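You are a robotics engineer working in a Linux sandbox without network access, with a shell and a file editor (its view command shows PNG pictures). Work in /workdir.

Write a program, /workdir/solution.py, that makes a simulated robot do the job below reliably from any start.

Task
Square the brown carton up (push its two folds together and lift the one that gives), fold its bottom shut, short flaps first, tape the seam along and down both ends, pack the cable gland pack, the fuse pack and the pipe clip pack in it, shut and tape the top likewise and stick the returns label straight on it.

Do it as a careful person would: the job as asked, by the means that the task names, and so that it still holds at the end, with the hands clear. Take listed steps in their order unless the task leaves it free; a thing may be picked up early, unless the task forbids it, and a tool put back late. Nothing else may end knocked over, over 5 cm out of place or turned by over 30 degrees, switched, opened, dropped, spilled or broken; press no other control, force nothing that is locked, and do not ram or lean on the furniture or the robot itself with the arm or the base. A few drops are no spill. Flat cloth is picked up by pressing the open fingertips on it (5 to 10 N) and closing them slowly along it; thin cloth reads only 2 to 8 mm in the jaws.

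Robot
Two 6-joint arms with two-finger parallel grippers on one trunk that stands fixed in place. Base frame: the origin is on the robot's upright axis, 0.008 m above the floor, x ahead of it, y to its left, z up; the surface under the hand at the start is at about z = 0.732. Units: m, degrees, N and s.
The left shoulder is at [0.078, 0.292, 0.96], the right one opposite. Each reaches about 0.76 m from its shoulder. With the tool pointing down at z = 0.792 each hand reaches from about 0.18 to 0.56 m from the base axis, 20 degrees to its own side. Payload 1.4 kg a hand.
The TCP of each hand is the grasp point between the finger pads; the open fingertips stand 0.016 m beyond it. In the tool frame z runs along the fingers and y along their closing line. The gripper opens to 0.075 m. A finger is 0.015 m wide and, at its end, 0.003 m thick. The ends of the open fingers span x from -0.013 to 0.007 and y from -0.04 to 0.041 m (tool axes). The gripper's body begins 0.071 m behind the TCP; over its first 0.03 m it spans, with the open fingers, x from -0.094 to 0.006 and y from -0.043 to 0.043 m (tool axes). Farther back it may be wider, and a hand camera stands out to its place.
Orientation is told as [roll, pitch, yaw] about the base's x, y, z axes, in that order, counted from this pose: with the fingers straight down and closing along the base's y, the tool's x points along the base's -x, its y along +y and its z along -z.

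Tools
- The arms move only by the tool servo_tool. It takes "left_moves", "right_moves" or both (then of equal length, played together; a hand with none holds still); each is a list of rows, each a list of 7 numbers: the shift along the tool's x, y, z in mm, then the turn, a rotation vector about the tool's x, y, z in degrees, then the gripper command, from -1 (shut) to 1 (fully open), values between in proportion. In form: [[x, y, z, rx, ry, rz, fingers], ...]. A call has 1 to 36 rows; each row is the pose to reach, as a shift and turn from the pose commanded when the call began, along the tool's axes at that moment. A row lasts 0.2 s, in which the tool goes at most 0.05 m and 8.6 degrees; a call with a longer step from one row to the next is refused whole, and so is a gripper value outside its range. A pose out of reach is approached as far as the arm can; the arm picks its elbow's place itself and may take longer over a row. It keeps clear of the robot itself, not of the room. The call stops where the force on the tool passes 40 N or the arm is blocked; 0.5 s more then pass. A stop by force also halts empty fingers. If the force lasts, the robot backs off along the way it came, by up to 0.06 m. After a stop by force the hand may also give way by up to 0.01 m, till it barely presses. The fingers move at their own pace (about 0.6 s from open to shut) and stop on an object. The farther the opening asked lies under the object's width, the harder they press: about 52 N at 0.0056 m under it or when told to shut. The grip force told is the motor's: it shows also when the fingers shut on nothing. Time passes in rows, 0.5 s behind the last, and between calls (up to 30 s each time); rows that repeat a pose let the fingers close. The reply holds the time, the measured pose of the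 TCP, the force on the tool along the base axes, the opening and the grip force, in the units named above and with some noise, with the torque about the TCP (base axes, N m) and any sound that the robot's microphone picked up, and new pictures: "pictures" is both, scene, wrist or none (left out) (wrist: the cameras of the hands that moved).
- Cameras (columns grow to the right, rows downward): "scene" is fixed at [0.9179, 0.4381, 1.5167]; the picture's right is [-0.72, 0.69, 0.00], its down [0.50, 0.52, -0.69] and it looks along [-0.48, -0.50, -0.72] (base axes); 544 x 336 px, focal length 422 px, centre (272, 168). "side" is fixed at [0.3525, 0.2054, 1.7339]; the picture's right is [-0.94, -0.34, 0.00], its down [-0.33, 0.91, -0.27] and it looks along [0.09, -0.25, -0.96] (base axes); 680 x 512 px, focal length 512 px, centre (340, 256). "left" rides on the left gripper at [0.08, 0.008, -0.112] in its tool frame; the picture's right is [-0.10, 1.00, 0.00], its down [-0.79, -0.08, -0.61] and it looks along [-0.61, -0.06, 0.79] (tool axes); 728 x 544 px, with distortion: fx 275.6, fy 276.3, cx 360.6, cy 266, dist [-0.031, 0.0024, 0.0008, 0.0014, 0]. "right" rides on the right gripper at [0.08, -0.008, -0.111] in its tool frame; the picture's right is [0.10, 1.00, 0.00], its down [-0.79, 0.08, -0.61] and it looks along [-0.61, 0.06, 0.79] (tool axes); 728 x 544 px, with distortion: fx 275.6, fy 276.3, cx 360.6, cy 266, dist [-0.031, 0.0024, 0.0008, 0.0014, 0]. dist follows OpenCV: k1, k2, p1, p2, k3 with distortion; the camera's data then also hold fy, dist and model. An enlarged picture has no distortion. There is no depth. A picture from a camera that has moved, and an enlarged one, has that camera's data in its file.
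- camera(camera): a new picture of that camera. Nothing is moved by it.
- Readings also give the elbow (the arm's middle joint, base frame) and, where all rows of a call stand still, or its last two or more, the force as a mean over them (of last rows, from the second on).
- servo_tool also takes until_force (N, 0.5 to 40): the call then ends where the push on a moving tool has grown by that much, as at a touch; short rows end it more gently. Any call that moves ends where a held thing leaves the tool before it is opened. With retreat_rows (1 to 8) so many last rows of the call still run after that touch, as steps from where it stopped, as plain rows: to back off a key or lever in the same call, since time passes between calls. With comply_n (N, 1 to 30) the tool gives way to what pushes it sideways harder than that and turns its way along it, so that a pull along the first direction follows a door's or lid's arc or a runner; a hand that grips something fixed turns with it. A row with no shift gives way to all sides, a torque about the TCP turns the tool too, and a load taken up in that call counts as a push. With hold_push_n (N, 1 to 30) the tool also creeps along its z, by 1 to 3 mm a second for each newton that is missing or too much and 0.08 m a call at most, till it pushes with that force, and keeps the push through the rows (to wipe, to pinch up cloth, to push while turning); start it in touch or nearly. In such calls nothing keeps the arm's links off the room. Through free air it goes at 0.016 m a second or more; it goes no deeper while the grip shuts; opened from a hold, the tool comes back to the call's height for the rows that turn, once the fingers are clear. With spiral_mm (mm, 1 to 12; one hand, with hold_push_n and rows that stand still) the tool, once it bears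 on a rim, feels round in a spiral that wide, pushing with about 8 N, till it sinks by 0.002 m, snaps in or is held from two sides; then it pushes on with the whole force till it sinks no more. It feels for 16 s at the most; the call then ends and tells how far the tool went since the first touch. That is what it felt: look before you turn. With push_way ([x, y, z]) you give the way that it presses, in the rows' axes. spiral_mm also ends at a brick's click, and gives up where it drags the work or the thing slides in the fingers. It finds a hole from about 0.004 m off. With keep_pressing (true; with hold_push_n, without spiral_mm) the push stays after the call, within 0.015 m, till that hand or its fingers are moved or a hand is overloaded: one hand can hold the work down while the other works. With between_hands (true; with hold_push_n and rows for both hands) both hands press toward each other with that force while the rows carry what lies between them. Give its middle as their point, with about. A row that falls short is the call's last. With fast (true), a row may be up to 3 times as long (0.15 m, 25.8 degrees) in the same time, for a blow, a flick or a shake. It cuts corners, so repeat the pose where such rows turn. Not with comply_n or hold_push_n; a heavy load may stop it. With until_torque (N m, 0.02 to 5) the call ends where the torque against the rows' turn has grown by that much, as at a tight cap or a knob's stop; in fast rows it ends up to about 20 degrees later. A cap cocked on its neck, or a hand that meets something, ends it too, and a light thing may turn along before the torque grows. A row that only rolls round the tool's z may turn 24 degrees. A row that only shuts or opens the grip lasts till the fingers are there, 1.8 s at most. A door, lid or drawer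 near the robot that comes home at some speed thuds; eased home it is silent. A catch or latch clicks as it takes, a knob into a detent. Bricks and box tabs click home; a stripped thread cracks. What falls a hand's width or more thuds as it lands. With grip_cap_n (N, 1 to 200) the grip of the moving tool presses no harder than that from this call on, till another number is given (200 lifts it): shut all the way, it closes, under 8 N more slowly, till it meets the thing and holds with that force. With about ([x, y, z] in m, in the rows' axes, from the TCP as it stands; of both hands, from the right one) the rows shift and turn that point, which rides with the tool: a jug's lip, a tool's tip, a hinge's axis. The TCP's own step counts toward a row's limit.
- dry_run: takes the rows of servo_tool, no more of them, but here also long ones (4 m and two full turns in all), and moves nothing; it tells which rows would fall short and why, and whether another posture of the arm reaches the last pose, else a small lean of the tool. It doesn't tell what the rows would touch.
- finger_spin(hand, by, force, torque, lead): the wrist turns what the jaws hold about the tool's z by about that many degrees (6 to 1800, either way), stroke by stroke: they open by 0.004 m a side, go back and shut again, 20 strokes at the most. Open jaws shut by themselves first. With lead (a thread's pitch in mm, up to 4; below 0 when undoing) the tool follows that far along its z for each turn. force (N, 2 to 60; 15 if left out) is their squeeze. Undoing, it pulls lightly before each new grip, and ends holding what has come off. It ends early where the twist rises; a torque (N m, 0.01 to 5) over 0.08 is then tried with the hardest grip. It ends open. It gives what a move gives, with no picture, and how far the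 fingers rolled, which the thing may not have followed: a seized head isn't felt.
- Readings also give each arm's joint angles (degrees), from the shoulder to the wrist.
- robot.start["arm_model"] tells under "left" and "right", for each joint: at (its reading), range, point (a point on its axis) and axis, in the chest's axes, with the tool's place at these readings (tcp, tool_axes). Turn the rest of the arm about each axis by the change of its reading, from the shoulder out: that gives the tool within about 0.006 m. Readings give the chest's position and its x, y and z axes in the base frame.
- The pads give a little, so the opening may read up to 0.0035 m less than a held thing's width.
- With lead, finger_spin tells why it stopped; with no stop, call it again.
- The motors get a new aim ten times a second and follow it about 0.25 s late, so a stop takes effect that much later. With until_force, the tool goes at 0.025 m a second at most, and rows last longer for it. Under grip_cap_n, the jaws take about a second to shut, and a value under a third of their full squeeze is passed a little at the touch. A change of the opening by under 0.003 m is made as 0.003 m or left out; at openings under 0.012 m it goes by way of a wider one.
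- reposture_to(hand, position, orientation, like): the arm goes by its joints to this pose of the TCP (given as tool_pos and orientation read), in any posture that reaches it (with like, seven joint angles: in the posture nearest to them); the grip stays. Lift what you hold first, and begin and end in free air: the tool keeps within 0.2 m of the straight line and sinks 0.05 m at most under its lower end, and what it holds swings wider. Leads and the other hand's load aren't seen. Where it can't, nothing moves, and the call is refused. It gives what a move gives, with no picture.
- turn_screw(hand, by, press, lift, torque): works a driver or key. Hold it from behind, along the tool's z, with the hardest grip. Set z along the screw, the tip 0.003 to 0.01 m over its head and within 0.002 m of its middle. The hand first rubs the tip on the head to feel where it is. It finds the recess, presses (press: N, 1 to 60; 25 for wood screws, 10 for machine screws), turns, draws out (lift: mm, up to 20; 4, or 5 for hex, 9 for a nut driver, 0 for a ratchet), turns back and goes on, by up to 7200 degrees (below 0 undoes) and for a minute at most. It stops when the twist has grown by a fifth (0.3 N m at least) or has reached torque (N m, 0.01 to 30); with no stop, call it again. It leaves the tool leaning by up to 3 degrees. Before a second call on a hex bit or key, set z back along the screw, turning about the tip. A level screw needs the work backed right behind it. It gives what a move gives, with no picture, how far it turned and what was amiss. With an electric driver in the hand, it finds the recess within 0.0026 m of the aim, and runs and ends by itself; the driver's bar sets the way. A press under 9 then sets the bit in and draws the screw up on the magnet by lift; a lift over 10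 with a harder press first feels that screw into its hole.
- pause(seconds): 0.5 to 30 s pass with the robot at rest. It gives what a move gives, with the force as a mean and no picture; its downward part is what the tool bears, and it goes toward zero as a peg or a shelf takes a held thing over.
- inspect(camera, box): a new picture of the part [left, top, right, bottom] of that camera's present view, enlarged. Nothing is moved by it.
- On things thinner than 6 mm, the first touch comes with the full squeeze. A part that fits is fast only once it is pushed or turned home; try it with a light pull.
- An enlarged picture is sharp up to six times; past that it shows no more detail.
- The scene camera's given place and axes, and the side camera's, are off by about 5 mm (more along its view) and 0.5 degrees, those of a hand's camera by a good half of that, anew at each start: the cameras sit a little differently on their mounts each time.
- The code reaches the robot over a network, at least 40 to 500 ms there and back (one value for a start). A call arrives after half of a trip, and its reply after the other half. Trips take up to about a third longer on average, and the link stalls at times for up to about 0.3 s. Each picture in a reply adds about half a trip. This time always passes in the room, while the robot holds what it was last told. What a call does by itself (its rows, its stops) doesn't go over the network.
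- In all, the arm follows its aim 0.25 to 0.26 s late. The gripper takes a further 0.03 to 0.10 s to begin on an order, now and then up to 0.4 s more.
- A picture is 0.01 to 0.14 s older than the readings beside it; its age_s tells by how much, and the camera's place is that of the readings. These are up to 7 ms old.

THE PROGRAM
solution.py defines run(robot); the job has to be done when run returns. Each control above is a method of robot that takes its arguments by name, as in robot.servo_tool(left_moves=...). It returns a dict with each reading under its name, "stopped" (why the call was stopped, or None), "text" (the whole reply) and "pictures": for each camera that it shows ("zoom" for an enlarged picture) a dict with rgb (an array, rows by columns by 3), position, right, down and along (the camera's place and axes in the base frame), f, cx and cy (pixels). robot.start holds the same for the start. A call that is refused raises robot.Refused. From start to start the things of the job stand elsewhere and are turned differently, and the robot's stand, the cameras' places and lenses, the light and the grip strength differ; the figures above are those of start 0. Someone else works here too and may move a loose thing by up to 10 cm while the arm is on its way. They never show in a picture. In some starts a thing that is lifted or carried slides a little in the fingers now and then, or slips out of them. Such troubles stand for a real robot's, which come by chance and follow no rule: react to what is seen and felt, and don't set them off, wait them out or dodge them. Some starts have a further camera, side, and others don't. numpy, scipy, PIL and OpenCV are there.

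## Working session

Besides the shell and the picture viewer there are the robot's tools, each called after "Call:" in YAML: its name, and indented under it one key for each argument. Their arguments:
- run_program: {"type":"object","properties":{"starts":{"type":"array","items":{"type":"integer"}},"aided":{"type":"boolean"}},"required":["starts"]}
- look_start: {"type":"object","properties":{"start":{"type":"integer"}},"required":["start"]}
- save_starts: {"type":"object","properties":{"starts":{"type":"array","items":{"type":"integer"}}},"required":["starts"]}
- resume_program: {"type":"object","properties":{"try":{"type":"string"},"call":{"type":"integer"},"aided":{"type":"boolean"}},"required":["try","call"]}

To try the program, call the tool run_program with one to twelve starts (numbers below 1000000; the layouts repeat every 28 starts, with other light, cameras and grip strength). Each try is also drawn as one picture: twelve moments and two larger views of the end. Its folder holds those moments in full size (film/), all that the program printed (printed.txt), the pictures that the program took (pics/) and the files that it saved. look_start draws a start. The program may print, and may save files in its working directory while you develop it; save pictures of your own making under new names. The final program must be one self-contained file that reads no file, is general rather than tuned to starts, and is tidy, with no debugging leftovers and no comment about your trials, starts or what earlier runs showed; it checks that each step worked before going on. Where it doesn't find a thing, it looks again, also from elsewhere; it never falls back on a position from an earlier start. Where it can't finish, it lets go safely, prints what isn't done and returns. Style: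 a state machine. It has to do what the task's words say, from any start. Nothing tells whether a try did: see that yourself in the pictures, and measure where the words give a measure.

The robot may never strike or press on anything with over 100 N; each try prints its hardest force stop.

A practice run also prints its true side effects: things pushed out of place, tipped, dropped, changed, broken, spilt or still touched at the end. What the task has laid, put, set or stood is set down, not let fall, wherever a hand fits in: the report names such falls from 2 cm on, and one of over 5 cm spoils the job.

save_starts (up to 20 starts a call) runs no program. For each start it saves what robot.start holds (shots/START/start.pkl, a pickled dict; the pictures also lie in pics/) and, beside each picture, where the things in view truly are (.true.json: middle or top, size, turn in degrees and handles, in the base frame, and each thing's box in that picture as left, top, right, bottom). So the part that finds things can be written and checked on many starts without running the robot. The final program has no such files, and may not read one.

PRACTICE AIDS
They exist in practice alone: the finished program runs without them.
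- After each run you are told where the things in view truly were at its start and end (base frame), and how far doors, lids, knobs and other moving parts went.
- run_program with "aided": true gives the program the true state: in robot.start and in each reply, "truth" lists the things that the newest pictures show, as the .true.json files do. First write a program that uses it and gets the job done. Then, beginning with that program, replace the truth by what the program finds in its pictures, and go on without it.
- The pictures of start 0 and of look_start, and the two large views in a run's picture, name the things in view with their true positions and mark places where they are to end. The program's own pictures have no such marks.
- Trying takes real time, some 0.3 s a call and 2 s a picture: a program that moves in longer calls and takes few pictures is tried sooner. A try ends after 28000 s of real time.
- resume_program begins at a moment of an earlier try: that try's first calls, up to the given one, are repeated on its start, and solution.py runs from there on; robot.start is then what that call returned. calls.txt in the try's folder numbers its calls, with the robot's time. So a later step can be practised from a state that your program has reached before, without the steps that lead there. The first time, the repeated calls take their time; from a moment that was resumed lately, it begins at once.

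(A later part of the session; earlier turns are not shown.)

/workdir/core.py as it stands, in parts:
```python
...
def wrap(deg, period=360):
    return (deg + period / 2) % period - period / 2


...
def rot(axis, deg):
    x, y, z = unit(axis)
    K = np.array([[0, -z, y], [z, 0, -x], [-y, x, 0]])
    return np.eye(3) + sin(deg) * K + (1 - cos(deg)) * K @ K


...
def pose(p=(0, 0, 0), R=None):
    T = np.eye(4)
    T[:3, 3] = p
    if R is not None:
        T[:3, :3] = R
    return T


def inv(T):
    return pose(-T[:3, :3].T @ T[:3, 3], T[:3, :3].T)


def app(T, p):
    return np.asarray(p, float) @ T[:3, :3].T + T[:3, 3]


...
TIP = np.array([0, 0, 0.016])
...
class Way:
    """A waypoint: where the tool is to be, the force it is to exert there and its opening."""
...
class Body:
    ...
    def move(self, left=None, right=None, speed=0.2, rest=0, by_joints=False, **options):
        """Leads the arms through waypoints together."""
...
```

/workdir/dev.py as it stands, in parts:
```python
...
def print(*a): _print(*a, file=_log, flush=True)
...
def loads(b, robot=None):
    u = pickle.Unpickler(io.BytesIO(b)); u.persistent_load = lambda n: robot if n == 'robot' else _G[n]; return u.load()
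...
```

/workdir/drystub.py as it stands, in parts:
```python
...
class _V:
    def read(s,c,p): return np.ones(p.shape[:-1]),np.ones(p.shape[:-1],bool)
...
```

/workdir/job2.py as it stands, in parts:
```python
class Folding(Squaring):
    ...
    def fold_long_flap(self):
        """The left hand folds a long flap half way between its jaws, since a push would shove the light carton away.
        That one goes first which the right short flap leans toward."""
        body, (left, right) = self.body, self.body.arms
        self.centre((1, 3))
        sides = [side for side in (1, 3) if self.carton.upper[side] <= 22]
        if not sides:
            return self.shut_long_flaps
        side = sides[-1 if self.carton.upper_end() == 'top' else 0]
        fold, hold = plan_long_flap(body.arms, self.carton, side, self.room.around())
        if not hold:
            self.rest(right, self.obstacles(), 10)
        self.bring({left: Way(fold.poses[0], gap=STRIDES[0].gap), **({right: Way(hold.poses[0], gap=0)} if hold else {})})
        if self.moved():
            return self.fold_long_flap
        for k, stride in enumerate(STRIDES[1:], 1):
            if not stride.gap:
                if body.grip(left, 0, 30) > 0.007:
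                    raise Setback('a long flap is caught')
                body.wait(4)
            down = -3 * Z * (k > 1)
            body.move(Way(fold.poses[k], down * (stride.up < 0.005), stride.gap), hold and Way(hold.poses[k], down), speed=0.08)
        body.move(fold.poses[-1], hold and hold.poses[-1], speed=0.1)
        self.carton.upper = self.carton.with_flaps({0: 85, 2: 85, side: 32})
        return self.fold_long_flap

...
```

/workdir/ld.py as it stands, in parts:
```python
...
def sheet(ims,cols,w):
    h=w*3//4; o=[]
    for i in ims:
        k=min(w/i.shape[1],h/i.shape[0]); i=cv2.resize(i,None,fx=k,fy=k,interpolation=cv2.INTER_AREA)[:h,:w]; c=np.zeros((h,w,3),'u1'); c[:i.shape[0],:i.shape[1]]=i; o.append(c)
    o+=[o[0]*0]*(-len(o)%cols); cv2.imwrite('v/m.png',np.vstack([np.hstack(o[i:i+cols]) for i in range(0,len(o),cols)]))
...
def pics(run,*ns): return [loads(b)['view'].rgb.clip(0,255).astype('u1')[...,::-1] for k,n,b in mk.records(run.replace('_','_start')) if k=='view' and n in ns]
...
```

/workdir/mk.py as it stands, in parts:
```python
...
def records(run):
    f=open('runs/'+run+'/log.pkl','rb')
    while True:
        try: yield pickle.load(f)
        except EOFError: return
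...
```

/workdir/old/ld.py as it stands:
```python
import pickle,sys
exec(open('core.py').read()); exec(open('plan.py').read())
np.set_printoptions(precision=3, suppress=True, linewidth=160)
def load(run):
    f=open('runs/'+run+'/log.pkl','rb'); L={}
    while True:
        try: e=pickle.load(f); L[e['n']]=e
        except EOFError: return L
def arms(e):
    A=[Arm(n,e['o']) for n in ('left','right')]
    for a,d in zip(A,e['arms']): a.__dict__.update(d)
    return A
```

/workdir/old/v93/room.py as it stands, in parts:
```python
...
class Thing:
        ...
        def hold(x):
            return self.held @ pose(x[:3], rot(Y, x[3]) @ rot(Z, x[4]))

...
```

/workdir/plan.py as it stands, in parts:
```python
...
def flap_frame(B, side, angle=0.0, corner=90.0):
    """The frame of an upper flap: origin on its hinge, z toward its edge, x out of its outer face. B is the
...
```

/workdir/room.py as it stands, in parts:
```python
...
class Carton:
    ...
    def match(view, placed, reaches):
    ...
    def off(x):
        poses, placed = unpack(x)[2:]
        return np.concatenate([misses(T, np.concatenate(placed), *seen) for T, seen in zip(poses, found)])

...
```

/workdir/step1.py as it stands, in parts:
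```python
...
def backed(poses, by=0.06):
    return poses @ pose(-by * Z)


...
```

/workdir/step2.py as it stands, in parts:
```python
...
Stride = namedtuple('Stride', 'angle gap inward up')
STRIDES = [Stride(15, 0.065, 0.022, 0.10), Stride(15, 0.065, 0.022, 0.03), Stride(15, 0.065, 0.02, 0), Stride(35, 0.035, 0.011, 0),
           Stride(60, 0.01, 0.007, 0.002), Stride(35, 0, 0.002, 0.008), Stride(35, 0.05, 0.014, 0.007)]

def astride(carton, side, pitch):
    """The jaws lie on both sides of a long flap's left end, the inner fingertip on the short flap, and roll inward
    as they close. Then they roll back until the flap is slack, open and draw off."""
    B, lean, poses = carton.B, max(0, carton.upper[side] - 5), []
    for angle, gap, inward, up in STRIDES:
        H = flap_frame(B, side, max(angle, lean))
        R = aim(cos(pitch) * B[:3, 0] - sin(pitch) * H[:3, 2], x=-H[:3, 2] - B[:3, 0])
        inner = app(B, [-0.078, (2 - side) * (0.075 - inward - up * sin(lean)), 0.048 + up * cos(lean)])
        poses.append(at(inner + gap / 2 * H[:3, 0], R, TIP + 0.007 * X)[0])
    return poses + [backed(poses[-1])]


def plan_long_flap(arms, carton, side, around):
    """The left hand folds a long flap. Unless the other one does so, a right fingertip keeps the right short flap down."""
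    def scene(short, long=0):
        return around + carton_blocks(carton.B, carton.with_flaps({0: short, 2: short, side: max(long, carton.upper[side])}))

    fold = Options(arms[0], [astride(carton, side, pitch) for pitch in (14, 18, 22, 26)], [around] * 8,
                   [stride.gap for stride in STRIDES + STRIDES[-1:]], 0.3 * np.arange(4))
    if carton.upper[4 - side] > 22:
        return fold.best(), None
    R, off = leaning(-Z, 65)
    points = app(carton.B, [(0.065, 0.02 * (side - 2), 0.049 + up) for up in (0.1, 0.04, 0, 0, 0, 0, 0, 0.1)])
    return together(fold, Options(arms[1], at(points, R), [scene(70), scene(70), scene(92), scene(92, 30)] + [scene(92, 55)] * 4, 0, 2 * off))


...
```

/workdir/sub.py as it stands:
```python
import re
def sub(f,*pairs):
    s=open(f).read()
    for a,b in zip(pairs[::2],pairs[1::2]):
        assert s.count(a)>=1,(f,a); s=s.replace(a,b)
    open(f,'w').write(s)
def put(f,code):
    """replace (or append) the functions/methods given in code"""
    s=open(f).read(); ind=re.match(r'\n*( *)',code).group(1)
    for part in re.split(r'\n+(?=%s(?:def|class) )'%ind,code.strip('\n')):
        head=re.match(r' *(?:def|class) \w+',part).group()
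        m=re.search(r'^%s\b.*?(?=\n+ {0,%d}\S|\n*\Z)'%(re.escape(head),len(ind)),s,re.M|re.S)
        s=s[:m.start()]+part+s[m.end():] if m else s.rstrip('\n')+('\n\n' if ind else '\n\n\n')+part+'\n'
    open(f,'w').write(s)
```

```bash
cd /workdir && cat step1.py job1.py
```

```text
# ---------------------------------------------------------------- taking things up and putting them down

Holds = namedtuple('Holds', 'taken held cost')


def backed(poses, by=0.06):
    return poses @ pose(-by * Z)


def way_out(arm, by=0.06):
    """A pose back along the fingers, or more upward where the arm's limits are in the way."""
    poses = np.array([shifted(arm.goal, by * unit(up * Z - arm.goal[:3, 2])) for up in (0, 0.5, 1, 2, 4)])
    return poses[np.minimum(arm.leeway(poses), 2).argmax()]


def pack_holds(pack, tilts=range(-60, 61, 10), along=0.0):
    """Ways to take a pack across its width. Taken with the jaws askew, it rights itself between them."""
    ways = [(yaw, tilt, roll) for yaw in (0, 180) for tilt in tilts for roll in (-20, -10, 0, 10, 20)]
    tip = max(0.006, pack.size[2] - 0.024) * Z
    held = np.array([at(tip + along * cos(yaw) * X, rot(Z, yaw) @ rot(Y, tilt) @ DOWN)[0] for yaw, tilt, _ in ways])
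    taken = np.array([shifted(turned(T, tip, X, roll), max(0, 0.04 * sin(abs(roll)) + 0.003 - tip[2]) * Z)
                      for T, (_, _, roll) in zip(held, ways)])
    return Holds(taken, held, np.array([(tilt / 50) ** 2 + (roll / 400 / pack.size[2]) ** 2 for _, tilt, roll in ways]))


def plan_carry(arm, thing, holds, spots, around, cost=0.0):
    """How to take a thing and where of the spots to put it: the tool in its frame, taking and holding, and the spot."""
    gap = thing.load.gap
    taking = rate_holds(arm, thing.T @ holds.taken, around, gap, holds.cost)
    good = np.flatnonzero(taking < taking.min() + 2.5)
    putting = rate_holds(arm, (spots[:, None] @ holds.held[good]).reshape(-1, 4, 4), around, gap,
                         np.add.outer(cost + np.zeros(len(spots)), taking[good]).ravel())
    spot, k = divmod(putting.argmin(), len(good))
    return holds.taken[good[k]], holds.held[good[k]], spots[spot]


def plan_aside(arm, room, pack, work, claimed, around):
    """A plan to put a pack clear of the claimed points, where it is easy to take for packing."""
    spots = places(np.arange(0.2, 0.62, 0.02), np.arange(0.0, 0.66, 0.02), range(-75, 76, 15), room.z)
    outline = grid((-0.05, -0.04), (0.05, 0.04), 0.02, 0.01).reshape(-1, 3)
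    free = np.minimum(spacing(spots, outline, around[1:] + [Balls(np.insert(claimed, 3, 0.01, 1))]), room.inset(spots[:, :3, 3]) - 0.05)
    good = (free > 0.008) & (app(inv(room.edge), spots[:, :3, 3])[:, 1] < 0.6)
    cost = rate_holds(arm, spots[good] @ pack_holds(pack, [-40]).held[0], room.around(pack) + [Block(work, (0.23, 0.16, 0.36))], OPEN,
                      2 * np.exp(-free[good] / 0.02))
    best = np.argsort(cost)[:min(120, np.isfinite(cost).sum())]
    spots = np.concatenate([spots[good][best] @ pose(R=rot(Z, turn)) for turn in (0, 180)])
    return plan_carry(arm, pack, pack_holds(pack), spots, around, np.tile(cost[best], 2))


# ---------------------------------------------------------------- squaring the carton and standing it up

LYING, SQUEEZE = pose((-0.02, 0, 0.079), rot(X, 90)), 7


def at_folds(corner, roll=0.0, foot=0.035, off=0.0, slants=(0, 0)):
    """The two tools at the folds of the opening carton, in the frame of the flat one. The carton is opened by
    `corner` and rolled about its lowest hinge, which lies at `foot`. While it is flat the trailing fingers stand
    on the table, which puts the leading ones at the height of the folds."""
    hinge = np.array([foot, 0, BOARD])
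    folds = hinge + LENGTH * (sin(roll) * Z - cos(roll) * X), hinge + WIDTH * (cos(corner - roll) * X + sin(corner - roll) * Z)
    across, notched = unit(folds[1] - folds[0]), ramp(corner, 20, 70)
    left = rot(Z, slants[0] / 3) @ rot(X, slants[0]) @ rot(Y, -np.interp(corner, [30, 70, 140], [20, 35, 48]))
    right = rot(X, slants[1]) @ rot(Y, np.interp(corner, [0, 70, 140], [25, 50, 58]))
    return (at(folds[0] - (0.003 + off) * across, left @ aim(-Z, x=-Y), TIP + [0.005, -0.003, 0])[0],
            at(folds[1] + (0.002 - 0.006 * notched + off) * across, right @ aim(-Z, x=-Y), TIP + [0.005, 0.0105 * (1 - notched), 0])[0])


def overfolded(corner):
    """The roll that keeps the folds level while the carton is folded past square, and where its foot is then."""
    return corner, 0.6 * max(0, corner - 70), np.interp(corner, [70, 140], [0.035, 0.06])


def stand_path(carton, work):
    """The carton on its way to stand at the work place, with its seam level. Hanging by its flap it droops, so
    it is turned a little past upright."""
    B, path = carton.B, []
    turn = wrap(heading(work[:, 0]) - heading(B[:, 0]))
    roll = heading((B[:3, :3].T @ rot(Z, -turn) @ work[:3, 1])[1:])
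    for t, past, lift in ((0, 0, 0), (0.25, 0, 0.015), (0.5, 0, 0.025), (0.8, 0, 0.025), (1, 6, 0.02), (1, 3.5, 0)):
        R = rot(Z, turn * t) @ B[:3, :3] @ rot(X, roll * t - past)
        foot = min(R[2] @ (0, y, z) for y in (-0.079, 0.079) for z in carton.ends())
        path.append(pose((*blend(B, work, t)[:2, 3], work[2, 3] + lift - foot), R))


def plan_stand(arm, path, corner, around):
    """The tool holds the upper long flap along the path. It comes at it a little from above."""
    ways, slants = [], np.arange(-60, 1, 10)
    for slant in slants:
        poses = path @ flap_frame(pose(), 1, 0, corner) @ pose((0, 0.075 * cos(corner), 0.057), rot(X, slant) @ aim(-Z, x=Y))
        poses[0] = turned(poses[0], poses[0, :3, 3], path[0, :3, 0], -12)
        ways.append([shifted(poses[0], 0.05 * path[0, :3, 2]), *poses, backed(poses[-1], 0.07)])
    return Options(arm, ways, [around] * len(ways[0]), 0.05, (slants / 50) ** 2).best()


def plan_place(room):
    """Where the carton is best stood to be worked on."""
    spots = places(np.arange(0.38, 0.55, 0.005), np.arange(-0.2, -0.02, 0.005), (-43, -46, -49), room.z)
    off = (spots[:, :2, 3] - [0.435, -0.09]) / [0.03, 0.04]
    cost = dot(off, off) + ((heading(spots[:, :, 0].T) + 46) / 4) ** 2
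    outline = rim(0.228, 0.158, 0.03)
    for thing, wanted in ((room.leaflet, 0.06), (room.label, 0.08)):
        cost += np.exp((wanted - spacing(spots, outline, [thing.block()])) / 0.02)
    cost += np.exp((0.115 - room.inset(spots[:, :3, 3])) / 0.015)
    return spots[cost.argmin()]


def rate_squaring(arms, spots, around):
    """For each place of the flat carton, the cost of squaring it there and the slants of the two tools."""
    slants = np.arange(0, 31, 10)
    stages = np.array([[at_folds(*stage, slants=(slant, slant)) for stage in
                        ((2, 0, 0.035, 0.012), (70,), overfolded(135), (85, 0, 0.09, 0.03))] for slant in slants])
    costs = np.array([Options(arm, (spots[:, None, None] @ stages[:, :, k]).reshape(-1, 4, 4, 4), [around[1:]] * 4, 0.015,
                              np.tile((slants / 22) ** 2, len(spots)), 5000, False).rating.reshape(len(spots), -1)
                      for k, arm in enumerate(arms)])
    return costs.min(2).sum(0), slants[costs.argmin(2)].T


def plan_layout(arms, room, work):
    """The path along which the flat carton is slid to where it can be squared and stood up (one pose if it lies
    there), and the points of the table that all this claims."""
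    F, around = room.flat.T, room.around(*room.packs)
    things = [thing.block() for thing in (room.leaflet, room.label, room.gun)]
    outline, overhang = rim(0.374, 0.253, 0.01), [Block(room.label.T, (0.076, 0.114, 1))]
    claim = np.vstack([outline, rim(0.5, 0.08, 0.01)])
    spots = places(work[0, 3] + np.arange(-0.08, 0.07, 0.02), np.arange(-0.24, 0.05, 0.02), range(-110, -59, 10), room.z)
    free = np.minimum(spacing(spots, outline, things), spacing(spots, outline, overhang))
    spots = np.array([F, *spots[(free > 0.02) & (room.inset(spots[:, :3, 3]) > 0.12)]])
    cost = rate_squaring(arms, spots, around)[0] + [2 * (T != F).any() + np.dot(apart(T, F), [5, 0.02]) for T in spots]
    cost += 1.5 * sum(spacing(spots, claim, [pack.block()]) < 0.015 for pack in room.packs)
    least, best = min(0.012, spacing(F, outline, things) - 0.002), (np.inf,)
    for k in np.argsort(cost):
        if cost[k] >= best[0]:
            break
        stand = stand_path(Carton(spots[k] @ LYING), work)
        slides = [np.array([shifted(blend(F, spots[k], t), -swerve * np.sqrt(4 * t * (1 - t)) * room.edge[:3, 0])
                            for t in np.linspace(0, 1, 7 if k else 1)]) for swerve in (0, 0.03, 0.06)]
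        slides = [path for path in slides if spacing(path, outline, things).min() > least]
        with suppress(Setback):
            total = (cost[k] + plan_stand(arms[0], stand, 90, around).cost
                     + np.exp((0.012 - spacing(stand, cuboid((0.25, 0.158, 0.253)), around[1:])) / 0.008).sum())
            if slides and total < best[0]:
                points = [app(T, outline) for T in slides[0]] + [app(spots[k], claim), app(work, grid((-0.2, -0.12), (0.2, 0.12), 0.04, 0.01))]
                best = total, slides[0], np.vstack([p.reshape(-1, 3) for p in points])
    if len(best) == 1:
        raise Setback('there is no room to square the carton')
    return best[1:]


def plan_slide(arms, path, points, obstacles):
    R, off = gripping(-Z, 61)
    options = [Options(arm, at([app(T, point) for T in path] + [app(path[0], point + 0.03 * Z)], R),
                       [obstacles] * (len(path) + 1), 0, 2 * off) for arm, point in zip(arms, points)]
    return [plan._replace(poses=plan.poses[:-1]) for plan in (together(*options) if len(arms) == 2 else [options[0].best()])]


def plan_lift(arms, carton, there, pivot, high, around):
    """Two fingertips on the end walls are an axle by which the carton is lifted. Returns the axle's path and their plans."""
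    ends = [pose(app(T, pivot), rot(Z, heading(T[:, 0]))) for T in (carton.B, there)]
    path = [ends[0]] * 2 + [shifted(T, (high - T[2, 3]) * Z) for T in ends] + [ends[1]] * 2
    top, options = np.concatenate(carton.pieces())[:, 2].max() - ends[0][2, 3] + 0.015, []
    for arm in arms:
        R, off = gripping(arm.sign * (ends[0] + ends[1])[:3, 0], 68)
        points = [app(T, -arm.sign * (0.115 + gap) * X) for T, gap in zip(path, (0.025, 0, 0, 0, 0, 0.025))]
        free = arm.leeway(arm.pressing(at(points[1:-1], R), arm.sign * SQUEEZE * ends[0][:3, 0])).min(1)
        options.append(Options(arm, at(points, R), [around + [Block(T, (0.228, 0.32, 0.3), (top - 0.15) * Z)] for T in path], 0,
                               2 * off + 3 * np.exp(-free.clip(-20) / 3)))
    return path, together(*options)


def in_reach(arm, room, pack):
    holds = pack_holds(pack)
    with suppress(Setback):
        return rate_holds(arm, pack.T @ holds.taken, room.around(pack), OPEN, holds.cost).min() < 5


def rate_holds(arm, poses, around, gap, cost):
    return Options(arm, np.stack([backed(poses), poses], 1), [around] * 2, gap, cost).rating


def plan_draw(room, pack, obstacles):
    """A straight path that brings a pack nearer to the left arm."""
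    home = np.array([0.35, 0.3, room.z]) - pack.T[:3, 3]
    paths = np.array([[shifted(pack.T, t * rot(Z, turn) @ unit(home)) for t in np.linspace(0, length, 6)]
                      for turn in range(-60, 61, 10) for length in (0.06, 0.1, 0.14, 0.18)])
    ends = paths[:, -1, :3, 3]
    free = np.minimum(spacing(paths[:, 1:], rim(*pack.size[:2], 0.01), obstacles).min(1), room.inset(ends) - 0.05)
    return paths[(np.linalg.norm(ends - pack.T[:3, 3] - home, axis=1) + 0.1 * np.exp(-free / 0.01)).argmin()]


class Squaring(Looking):
    """From the flat carton to the tube that stands bottom up."""

    def arrange(self):
        """Makes room: puts packs aside and slides the flat carton to where both hands can get at its folds."""
        room, body = self.room, self.body
        if self.carton:
            return self.stand
        self.work = plan_place(room)
        for _ in range(4):
            self.sight(room.flat)
            path, claimed = plan_layout(body.arms, room, self.work)
            for pack in room.packs:
                if pack.block().distance(claimed).min() < 0.01:
                    self.put_aside(pack, claimed)
            if len(path) == 1:
                return self.square
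            across = 0.1 * path[3, 1, :3]
            self.slide(body.arms, path, [0.01 * Z + across, 0.011 * Z - across], room.around())
            room.flat.T = path[-1]
        raise Setback('the flat carton does not slide into place')

    def square(self):
        """Pushes the folds together, lifts the right one, and folds the carton well past square, since it springs back."""
        body, room = self.body, self.room
        slants = rate_squaring(body.arms, room.flat.T[None], room.around(*room.packs))[1][0]

        def ways(stage, force, down=(0, 0), raised=0.0):
            A, B = (room.flat.T @ T for T in at_folds(*stage, slants=slants))
            push = force * unit(app(B, TIP) - app(A, TIP))
            return (Way(A, push * [1, 1, 0] - down[0] * Z, 0),
                    Way(shifted(B, raised * Z), -push - down[1] * Z, 0.015 if stage[0] < 40 else 0.025))

        def squeeze(*steps, speed=0.06):
            for step in steps:
                body.move(*ways(*step), speed=speed)
            return np.linalg.norm(app(self.left.T, TIP) - app(self.right.T, TIP))

        def let_go():
            body.move(*(backed(arm.goal, 0.05) for arm in body.arms), speed=0.1)

        flat, beside = (2,), (2, 0, 0.035, 0.009)
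        self.bring({arm: Way(shifted(way.T, 0.04 * Z), gap=way.gap) for arm, way in zip(body.arms, ways(beside, 0))})
        if not self.sight(room.flat):
            return self.arrange
        span = squeeze((beside, 0), (beside, 0, (4, 3)), (flat, 8, (4, 3)), (flat, 12, (5, 4)), speed=0.05)
        squeeze((flat, 14, (5, -1), 0.02), (flat, 21, (6, -1), 0.03), speed=0.04)
        if squeeze(((18,), 20, (5, 0)), ((26,), 16, (4, 0)), ((34,), 13, (4, 0))) > span - 0.018:
            squeeze(((18,), 13, (4, 0)), (flat, 10), (beside, 0))
            let_go()
            raise Setback('the carton has not opened')
        squeeze(((45,), 9, (4, 0)), ((57,), 6, (4, 0)), ((70,), 5, (3, 0)))
        squeeze(*((overfolded(corner), 5, (-0.5, -0.5)) for corner in (90, 110, 125, 140)), speed=0.08)
        body.wait(8)
        squeeze(((120, 22, 0.08), 3), ((97, 0, 0.09), 1.5), ((88, 0, 0.09), 0.5), ((80, 0, 0.09, 0.012), 0))
        let_go()
        self.carton = Carton(room.flat.T @ LYING)
        self.locate()
        if abs(self.carton.corner - 90) < 15:
            self.done.add('square the carton')
        return self.stand

    def stand(self):
        """Takes the lying carton by its upper flap and stands it on its other end."""
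        if self.carton.B[2, 2] > 0.5:
            return self.take_pack if self.carton.upper_end() == 'top' else self.turn_gun
        self.lift_by_flap()
        return self.stand

    def lift_by_flap(self):
        body, arm, carton = self.body, self.left, self.carton
        path = stand_path(carton, self.work)
        poses, balls, _ = plan_stand(arm, path, carton.corner, self.room.around())
        self.stand_by(self.right, [Balls(balls.reshape(-1, 4))] + [block for B in path for block in carton.at(B).blocks()])
        body.travel(arm, poses[0], self.obstacles(), 0.05)
        if self.moved():
            return
        body.go(arm, [poses[1], Way(shifted(poses[1], 0.005 * Z), gap=0.018)], speed=0.1)
        if body.grip(arm, 0, 40) < 0.001:
            raise Setback('the flap was missed')
        arm.carry(1.0, app(inv(poses[2]), path[1, :3, 3]))
        standing = shifted(self.work, -carton.ends()[0] * Z)
        carton.others = [standing, carton.B]
        body.go(arm, list(poses[2:-2]), speed=0.12)
        body.settle(arm)
        body.go(arm, poses[-2], speed=0.04)
        carton.B = standing
        arm.carry()
        body.go(arm, [poses[-2], Way(poses[-2], gap=0.012)], rest=3)
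        body.grip(arm, 0.05)
        body.go(arm, poses[-1], speed=0.1)
        self.locate()

    def lift_by_walls(self, pivot, height, there):
        """Both hands lift the carton between two fingertips, under which it is free to swing, and set it down in a new pose."""
        body, carton = self.body, self.carton
        path, plans = plan_lift(body.arms, carton, there, pivot, self.room.z + height, self.room.around())

        def lead(k, squeeze, lift=0.0, speed=0.06):
            body.move(*(Way(plan.poses[k], arm.sign * squeeze * path[k][:3, 0] + lift * Z) for arm, plan in zip(body.arms, plans)), speed=speed)
            if max(np.linalg.norm(arm.error()) for arm in body.arms) > 0.016:
                body.move(*(shifted(arm.goal, -0.03 * arm.sign * path[k][:3, 0]) for arm in body.arms), speed=speed)
                body.clear(*body.arms)
                raise Setback('the carton has slipped from between the hands')

        self.bring({arm: Way(plan.poses[0], gap=0) for arm, plan in zip(body.arms, plans)})
        if self.moved():
            return
        body.settle(*body.arms)
        for squeeze in (0, 3, SQUEEZE):
            lead(1, squeeze)
        carton.others = [there, pose((*there[:2, 3], carton.B[2, 3]), carton.B[:3, :3])]
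        for k in (2, 3, 4):
            lead(k, SQUEEZE, 0.5, 0.04)
        carton.B = there
        for k, squeeze in ((4, 3), (4, 0), (5, 0)):
            lead(k, squeeze)
        for arm in body.arms:
            self.rest(arm, self.obstacles())
        self.locate()

    def centre(self, loose=()):
        """Finds the standing carton, and brings it back to the work place if it has strayed."""
        for _ in range(3):
            B = self.locate(loose)
            if np.linalg.norm((B - self.work)[:2, 3] - [0.01, 0]) < 0.04 and -7 < heading(B[:, 0]) - heading(self.work[:, 0]) < 10:
                break
            if self.carton.lower == OPENED and max(self.carton.upper) < 30:
                self.lift_by_flap()
            else:
                height = -self.carton.ends()[0]
                self.lift_by_walls(0.02 * Z, height + 0.023, shifted(self.work, height * Z))
        return self.carton.B
```

```bash
cd /workdir && cat > e.py <<'EOF'
from sub import *
sub('step2.py','''           Stride(60, 0.01, 0.007, 0.002), Stride(35, 0, 0.002, 0.008), Stride(35, 0.05, 0.014, 0.007)]''',
'''           Stride(60, 0.01, 0.007, 0.002), Stride(32, 0, 0.002, 0.009), Stride(32, 0.02, 0.011, 0.008), Stride(32, 0.036, 0.036, 0.036)]''',
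'[around] * 8','[around] * 9','(0.1, 0.04, 0, 0, 0, 0, 0, 0.1)','[0.1, 0.04] + [0] * 7','[scene(92, 55)] * 4','[scene(92, 55)] * 5',
'return poses + [backed(poses[-1])]','return poses + [backed(poses[-1], 0.05)]','open and draw off.','open, rise along it and draw off.')
sub('job2.py','''            down = -3 * Z * (k > 1)
            body.move(Way(fold.poses[k], down * (stride.up < 0.005), stride.gap), hold and Way(hold.poses[k], down), speed=0.08)
        body.move(fold.poses[-1], hold and hold.poses[-1], speed=0.1)
''','''            body.move(Way(fold.poses[k], -3 * Z * (stride.up < 0.005), stride.gap), hold and Way(hold.poses[k], -3 * Z * (k > 1)),
                      speed=0.08, rest=2)
        body.move(fold.poses[-1], hold and hold.poses[0], speed=0.1)
''','<= 22','< 18','side: 32','side: 29')
sub('step2.py','> 22','>= 18')
EOF
python3 e.py; ./da 0,5,9,12,16,20,22,26; python3 mk.py until=start_tape 104_start72 fold_long_flaps as=fold_long_flap
```

```text
0 ;5 ;9 ;12 ;16 ;20 ;22 ;26 ;
resume 104_start72 217
```

Call:
resume_program:
  try: "104_start72"
  call: 217
  aided: true

```text
start 72: the program ran to its end; ended at 383 s after 93 calls; force stops 0; side effects: pk carton back is still touched; pk carton back bottom is still touched; pk carton left bottom is still touched; picture: runs/107_start72/film.png
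truly, at the start (base frame, m): brown carton middle [0.505, -0.146, 0.751], turned -111.0 degrees; cable gland pack middle [0.361, 0.223, 0.769], turned -94.0 degrees; brown carton inside top [0.463, -0.13, 0.828], turned -111.0 degrees; fuse pack middle [0.491, 0.052, 0.759], turned -177.0 degrees; pipe clip pack middle [0.499, 0.215, 0.768], turned 175.0 degrees; returns label middle [0.615, 0.075, 0.824], turned -99.0 degrees; brown carton back bottom flap middle [0.368, -0.254, 0.76], turned to 0.0 degrees (shut 90.0, open 0.0); brown carton front bottom flap middle [0.422, -0.114, 0.751], turned to 0.0 degrees (shut 90.0, open 0.0); brown carton left bottom flap middle [0.438, -0.083, 0.757], turned to 0.0 degrees (shut 90.0, open 0.0); brown carton back wall middle [0.451, -0.286, 0.76], turned to 178.0 degrees (shut 90.0, open 0.0); brown carton left wall middle [0.517, -0.113, 0.757], turned to 2.0 degrees (shut 90.0, open 0.0); brown carton back top flap middle [0.534, -0.318, 0.76], turned to 0.0 degrees (shut 90.0, open 0.0); brown carton front top flap middle [0.588, -0.178, 0.751], turned to 0.0 degrees (shut 90.0, open 0.0); brown carton left top flap middle [0.597, -0.144, 0.757], turned to 0.0 degrees (shut 90.0, open 0.0)
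truly, at the end (base frame, m): brown carton middle [0.358, 0.148, 0.945], turned 1.0 degrees; cable gland pack middle [0.357, 0.187, 0.769], turned -114.0 degrees; brown carton inside top [0.377, 0.225, 0.985], turned 1.0 degrees; fuse pack middle [0.599, 0.377, 0.759], turned 166.0 degrees; pipe clip pack middle [0.499, 0.223, 0.768], turned 166.0 degrees; returns label middle [0.615, 0.075, 0.824], turned -99.0 degrees; brown carton left bottom flap middle [0.316, 0.223, 1.021], turned to 87.5 degrees (shut 90.0, open 0.0); brown carton left wall middle [0.26, 0.223, 0.995], turned to 87.8 degrees (shut 90.0, open 0.0); brown carton back bottom flap middle [0.401, 0.3, 1.023], turned to 2.2 degrees (shut 90.0, open 0.0); brown carton back wall middle [0.361, 0.302, 0.944], turned to 92.2 degrees (shut 90.0, open 0.0); brown carton left top flap middle [0.221, 0.223, 0.919], turned to 0.0 degrees (shut 90.0, open 0.0); brown carton back top flap middle [0.32, 0.302, 0.865], turned to 0.0 degrees (shut 90.0, open 0.0); brown carton front bottom flap middle [0.398, 0.147, 1.024], turned to -1.3 degrees (shut 90.0, open 0.0); brown carton right bottom flap middle [0.452, 0.228, 0.961], turned to 75.3 degrees (shut 90.0, open 0.0); brown carton right wall middle [0.459, 0.227, 0.894], turned to 87.8 degrees (shut 90.0, open 0.0); brown carton front top flap middle [0.318, 0.148, 0.866], turned to -0.0 degrees (shut 90.0, open 0.0)
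truly, parts that move: brown carton back bottom flap turns from 90 (shut) to 0 (open) degrees: 0 at the start, -1.4 to 56.2 on the way, 2.2 at the end; brown carton front bottom flap turns from 90 (shut) to 0 (open) degrees: 0 at the start, -1.5 to 0 on the way, -1.3 at the end; brown carton left bottom flap turns from 90 (shut) to 0 (open) degrees: 0 at the start, 0 to 97.5 on the way, 87.5 at the end; brown carton back wall turns from 90 (shut) to 0 (open) degrees: 178 at the start, 92 to 178 on the way, 92.2 at the end; brown carton left wall turns from 90 (shut) to 0 (open) degrees: 2 at the start, 2 to 88 on the way, 87.8 at the end; brown carton back top flap turns from 90 (shut) to 0 (open) degrees: 0 at the start, -1.5 to 0.9 on the way, 0 at the end; brown carton front top flap turns from 90 (shut) to 0 (open) degrees: 0 at the start, 0 to 2.5 on the way, -0 at the end; brown carton left top flap turns from 90 (shut) to 0 (open) degrees: 0 at the start, 0 to 0 on the way, 0 at the end
```

```bash
cd /workdir && ./lg 107_72 230 290 eFg | tr '|' '\n' | cut -c1-150
```

```text
230 fold_long_flap l3,5,-3 F-9,5,1 g35 r-5,0,-6 F1,0,-4 g0 w87 bb9 lb97 rb98 @420,-86,876 y-46 t90 
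 !STOP 231 stopped in row 6 (left hand): the held thing left the tool; the commanded pose is now the measured one 
 232 l0,3,-1 F-1,1,-2 g10 r-4,-2,-8 F0,0,-2 g0 bb47 ft2 lb89 rb102 @421,-92,878 y-44 
 233 grip l-1,3,-3 F-2,1,-2 g3 bb56 lb90 rb104 @422,-92,879 
 235 fold_long_flap l0,2,-3 F4,-3,-2 g3 r-5,-2,-8 F0,0,-2 g0 w88 bb32 lb84 rb100 @420,-92,876 
 236 l0,2,-5 F2,-2,-1 g20 r-6,-2,-8 F1,0,-2 g0 w87 bb28 rb99 @418,-96,876 y-43 
 237 l3,14,-24 F-3,-1,2 g36 r-6,0,-8 F0,0,-2 g0 bb24 rb100 @412,-96,880 y-37 
 238 l0,1,-6 F-1,1,1 g36 r-1,2,-2 F0,0,1 g0 w88 lb81 rb88 @365,-74,894 y-42 t82 
 = 238 fold_long_flap 28s wall 88 bbf=24 lbf=81 rbf=88 @365,-74,894 y-42 t82 
 ~ 242 carton 0.0 4 share 0.35 414,-87,875 y-44.7 c87 85,29,85,-0 
 ~ 247 carton 0.0 4 share 0.09 414,-87,875 y-44.7 c87 85,29,85,-0 bb14 lb96 @262,-36,905 y-73 t67 
 ~ 252 carton 0.0 4 share 0.15 414,-87,875 y-44.7 c87 85,29,85,-0 
 !SETBACK 252 the carton is not as it should be ['fold_long_flap:1974', 'centre:1926', 'locate:1692'] 
 fold_long_flap: the carton is not as it should be 
 253 come_away l1,5,-9 F-3,0,4 g36 r-3,-2,-2 F-1,0,3 g0 
 254 retrace l1,5,-9 F-3,0,4 g36 r-3,-2,-2 F-1,0,3 g0 
 = 256 fold_long_flap 50s wall 88 bbf=6 lbf=89 rbf=82 @358,220,948 y1 t92 
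 ~ 260 carton 0.0 4 share 0.05 414,-87,875 y-44.7 c87 85,29,85,-0 bb6 lb89 rb82 @358,220,948 y1 t92 
 ~ 265 carton 0.0 4 share 0.14 414,-87,875 y-44.7 c87 85,29,85,-0 bb3 lb88 rb78 @314,-6,1024 y-42 t119 
 ~ 270 carton 0.0 4 share 0.13 414,-87,875 y-44.7 c87 85,29,85,-0 rb77 
 !SETBACK 270 the carton is not as it should be ['fold_long_flap:1974', 'centre:1926', 'locate:1692'] 
 fold_long_flap: the carton is not as it should be 
 271 come_away l1,1,-5 F0,2,7 g3 r1,0,2 F1,1,-3 g0 
 272 retrace l1,1,-5 F0,2,7 g3 r1,0,2 F1,1,-3 g0 
 = 274 fold_long_flap 73s wall 88 bbf=3 lbf=88 rbf=77 @362,222,946 y1 t90 
 ~ 278 carton 0.0 4 share 0.06 414,-87,875 y-44.7 c87 85,29,85,-0 @362,222,946 y1 t90 
 ~ 283 carton 0.0 4 share 0.13 414,-87,875 y-44.7 c87 85,29,85,-0 bb2 rb75 @316,-8,1024 y-42 t118 
 ~ 288 carton 0.0 4 share 0.14 414,-87,875 y-44.7 c87 85,29,85,-0 
 !SETBACK 288 the carton is not as it should be ['fold_long_flap:1974', 'centre:1926', 'locate:1692'] 
 fold_long_flap: the carton is not as it should be 
 289 come_away l2,0,-6 F0,3,9 g3 r-1,1,2 F1,1,-2 g0 
 290 retrace l2,0,-6 F0,3,9 g3 r-1,1,2 F1,1,-2 g0
```

```bash
cd /workdir && cat > t.py <<'EOF'
exec(open('ld.py').read())
sheet(pics('107_72',239,240,241,242),2,640)
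EOF
python3 t.py
```

```text
(no output)
```

View /workdir/v/m.png

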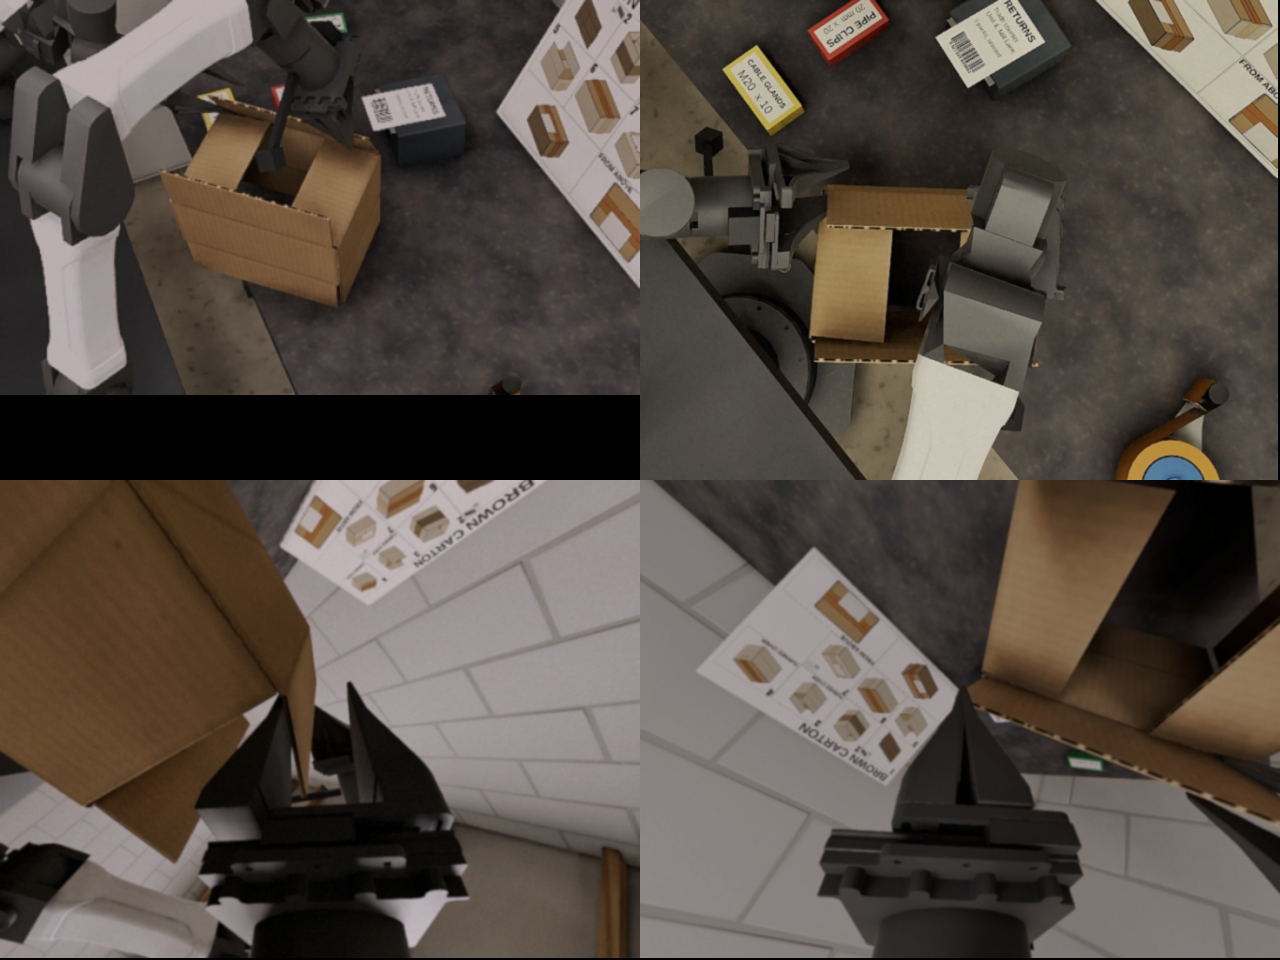

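```bash
cd /workdir && cat > t.py <<'EOF'
exec(open('ld.py').read())
import re
for run in sorted(glob.glob('runs/10[34]_start*')+glob.glob('runs/09[3-8]_start*')):
    L=open(run+'/log.txt').read().split('\n'); run=run[5:]
    ns=[]; prev=0
    for l in L:
        m=re.match(r'\s+(\d+) shut_flap l .*\| r .*f([bt])f=(\d+)',l)
        if m and 'shut_flap' in l:
            n=int(m[1])
            if n>prev+20: ns.append(n)
            prev=n
    for n in ns:
        rec={m:loads(b) for k,m,b in mk.records(run) if k=='move' and n<=m<n+9}
        out=[]
        for m,e in rec.items():
            r=e['arms'][1]; T=e['truth']; c=(np.array(T['brown carton']['centre'])+T['brown carton back wall']['centre'])/2
            top=c[2]<0.84
            yaw=T['brown carton']['yaw']; yaw=wrap(yaw+46,180)-46; B=pose(c,rot(Z,yaw))
            ang=T['brown carton %s flap'%('back top' if top else 'front bottom')]['now']
            H=flap_frame(B,3,ang); p=app(inv(H),app(r.T,TIP)); d=-H[:3,0]@r.T[:3,:3]
            out.append('%.0f:s%.0f,a%.0f'%(ang,p[2]*1000,np.degrees(np.arctan2(d[0],d[2]))))
        print(run,n,'top'*top,'roll%.0f'%np.degrees(np.arcsin(d[1])),' '.join(out))
EOF
python3 t.py 2>&1 | cut -c1-200
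```

```text
Traceback (most recent call last):
  File "/workdir/t.py", line 22, in <module>
    print(run,n,'top'*top,'roll%.0f'%np.degrees(np.arcsin(d[1])),' '.join(out))
                ~~~~~^~~~
TypeError: can't multiply sequence by non-int of type 'numpy.bool'
```

```bash
cd /workdir && sed -i "s/'top'\*top/'top'*bool(top)/" t.py && python3 t.py 2>&1 | cut -c1-200
```

```text
093_start34 179  roll-2 5:s56,a-33 8:s58,a-30 11:s53,a-28 16:s49,a-23 22:s43,a-18 36:s43,a-4 37:s42,a-3 43:s42,a4 67:s42,a26
093_start36 197  roll52 4:s56,a-35 6:s54,a-33 10:s50,a-30 14:s45,a-27 16:s36,a-26 15:s22,a-30 4:s14,a-42 4:s59,a-41 4:s95,a-70
093_start47 181  roll-9 7:s59,a-29 8:s58,a-27 12:s54,a-24 16:s50,a-21 25:s50,a-12 32:s50,a-6 38:s49,a-1 53:s49,a13 69:s48,a27
093_start47 496 top roll-6 4:s55,a-36 7:s57,a-33 11:s56,a-29 16:s52,a-25 24:s49,a-17 33:s48,a-8 40:s48,a-0 51:s47,a10 68:s47,a27
094_start56 213  roll-5 7:s60,a-32 8:s55,a-32 12:s48,a-29 22:s52,a-19 32:s53,a-9 40:s53,a-1 49:s53,a8 72:s52,a31 90:s51,a49
094_start58 238  roll-4 5:s59,a-34 7:s56,a-32 10:s46,a-31 19:s48,a-23 29:s49,a-13 42:s49,a-1 43:s48,a2 67:s49,a26 86:s54,a45
094_start60 215  roll53 6:s53,a-34 9:s54,a-30 13:s50,a-27 16:s43,a-25 17:s32,a-27 6:s19,a-40 5:s65,a-39 5:s87,a-69 5:s91,a-69
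094_start64 188  roll-5 6:s57,a-34 10:s59,a-30 12:s53,a-29 19:s47,a-23 31:s48,a-11 45:s46,a2 45:s46,a4 68:s45,a26 86:s44,a44
094_start64 269  roll-20 89:s58,a-5 90:s57,a-5 90:s57,a-5 90:s57,a-5 90:s57,a-5 90:s57,a-5
104_start65 197  roll-6 8:s57,a-31 11:s58,a-27 17:s58,a-22 22:s55,a-16 28:s55,a-10 40:s55,a1 60:s54,a20 74:s53,a34 90:s51,a50
104_start67 178  roll-5 6:s59,a-34 9:s54,a-31 15:s54,a-26 17:s47,a-24 26:s51,a-15 39:s51,a-2 47:s51,a6 68:s50,a27 88:s55,a47
104_start70 238  roll-4 7:s61,a-31 10:s58,a-28 15:s57,a-23 17:s48,a-22 20:s41,a-20 50:s41,a9 49:s40,a8 65:s39,a25 85:s37,a44
104_start70 318  roll-14 90:s61,a17 90:s61,a16 90:s61,a16 90:s61,a16 90:s61,a16 90:s62,a16
104_start72 239  roll5 7:s57,a-33 10:s55,a-31 15:s57,a-25 18:s50,a-22 18:s38,a-24 18:s18,a-28 10:s25,a-34 10:s25,a-34 9:s38,a-33
104_start72 310  roll4 9:s61,a-30 11:s60,a-29 13:s51,a-28 16:s45,a-25 20:s39,a-22 21:s19,a-24 14:s29,a-30 14:s29,a-30 10:s43,a-31
104_start72 355  roll17 11:s62,a-28 12:s59,a-27 15:s50,a-25 19:s48,a-21 22:s42,a-19 22:s23,a-21 11:s10,a-32 12:s20,a-30 12:s20,a-30
```

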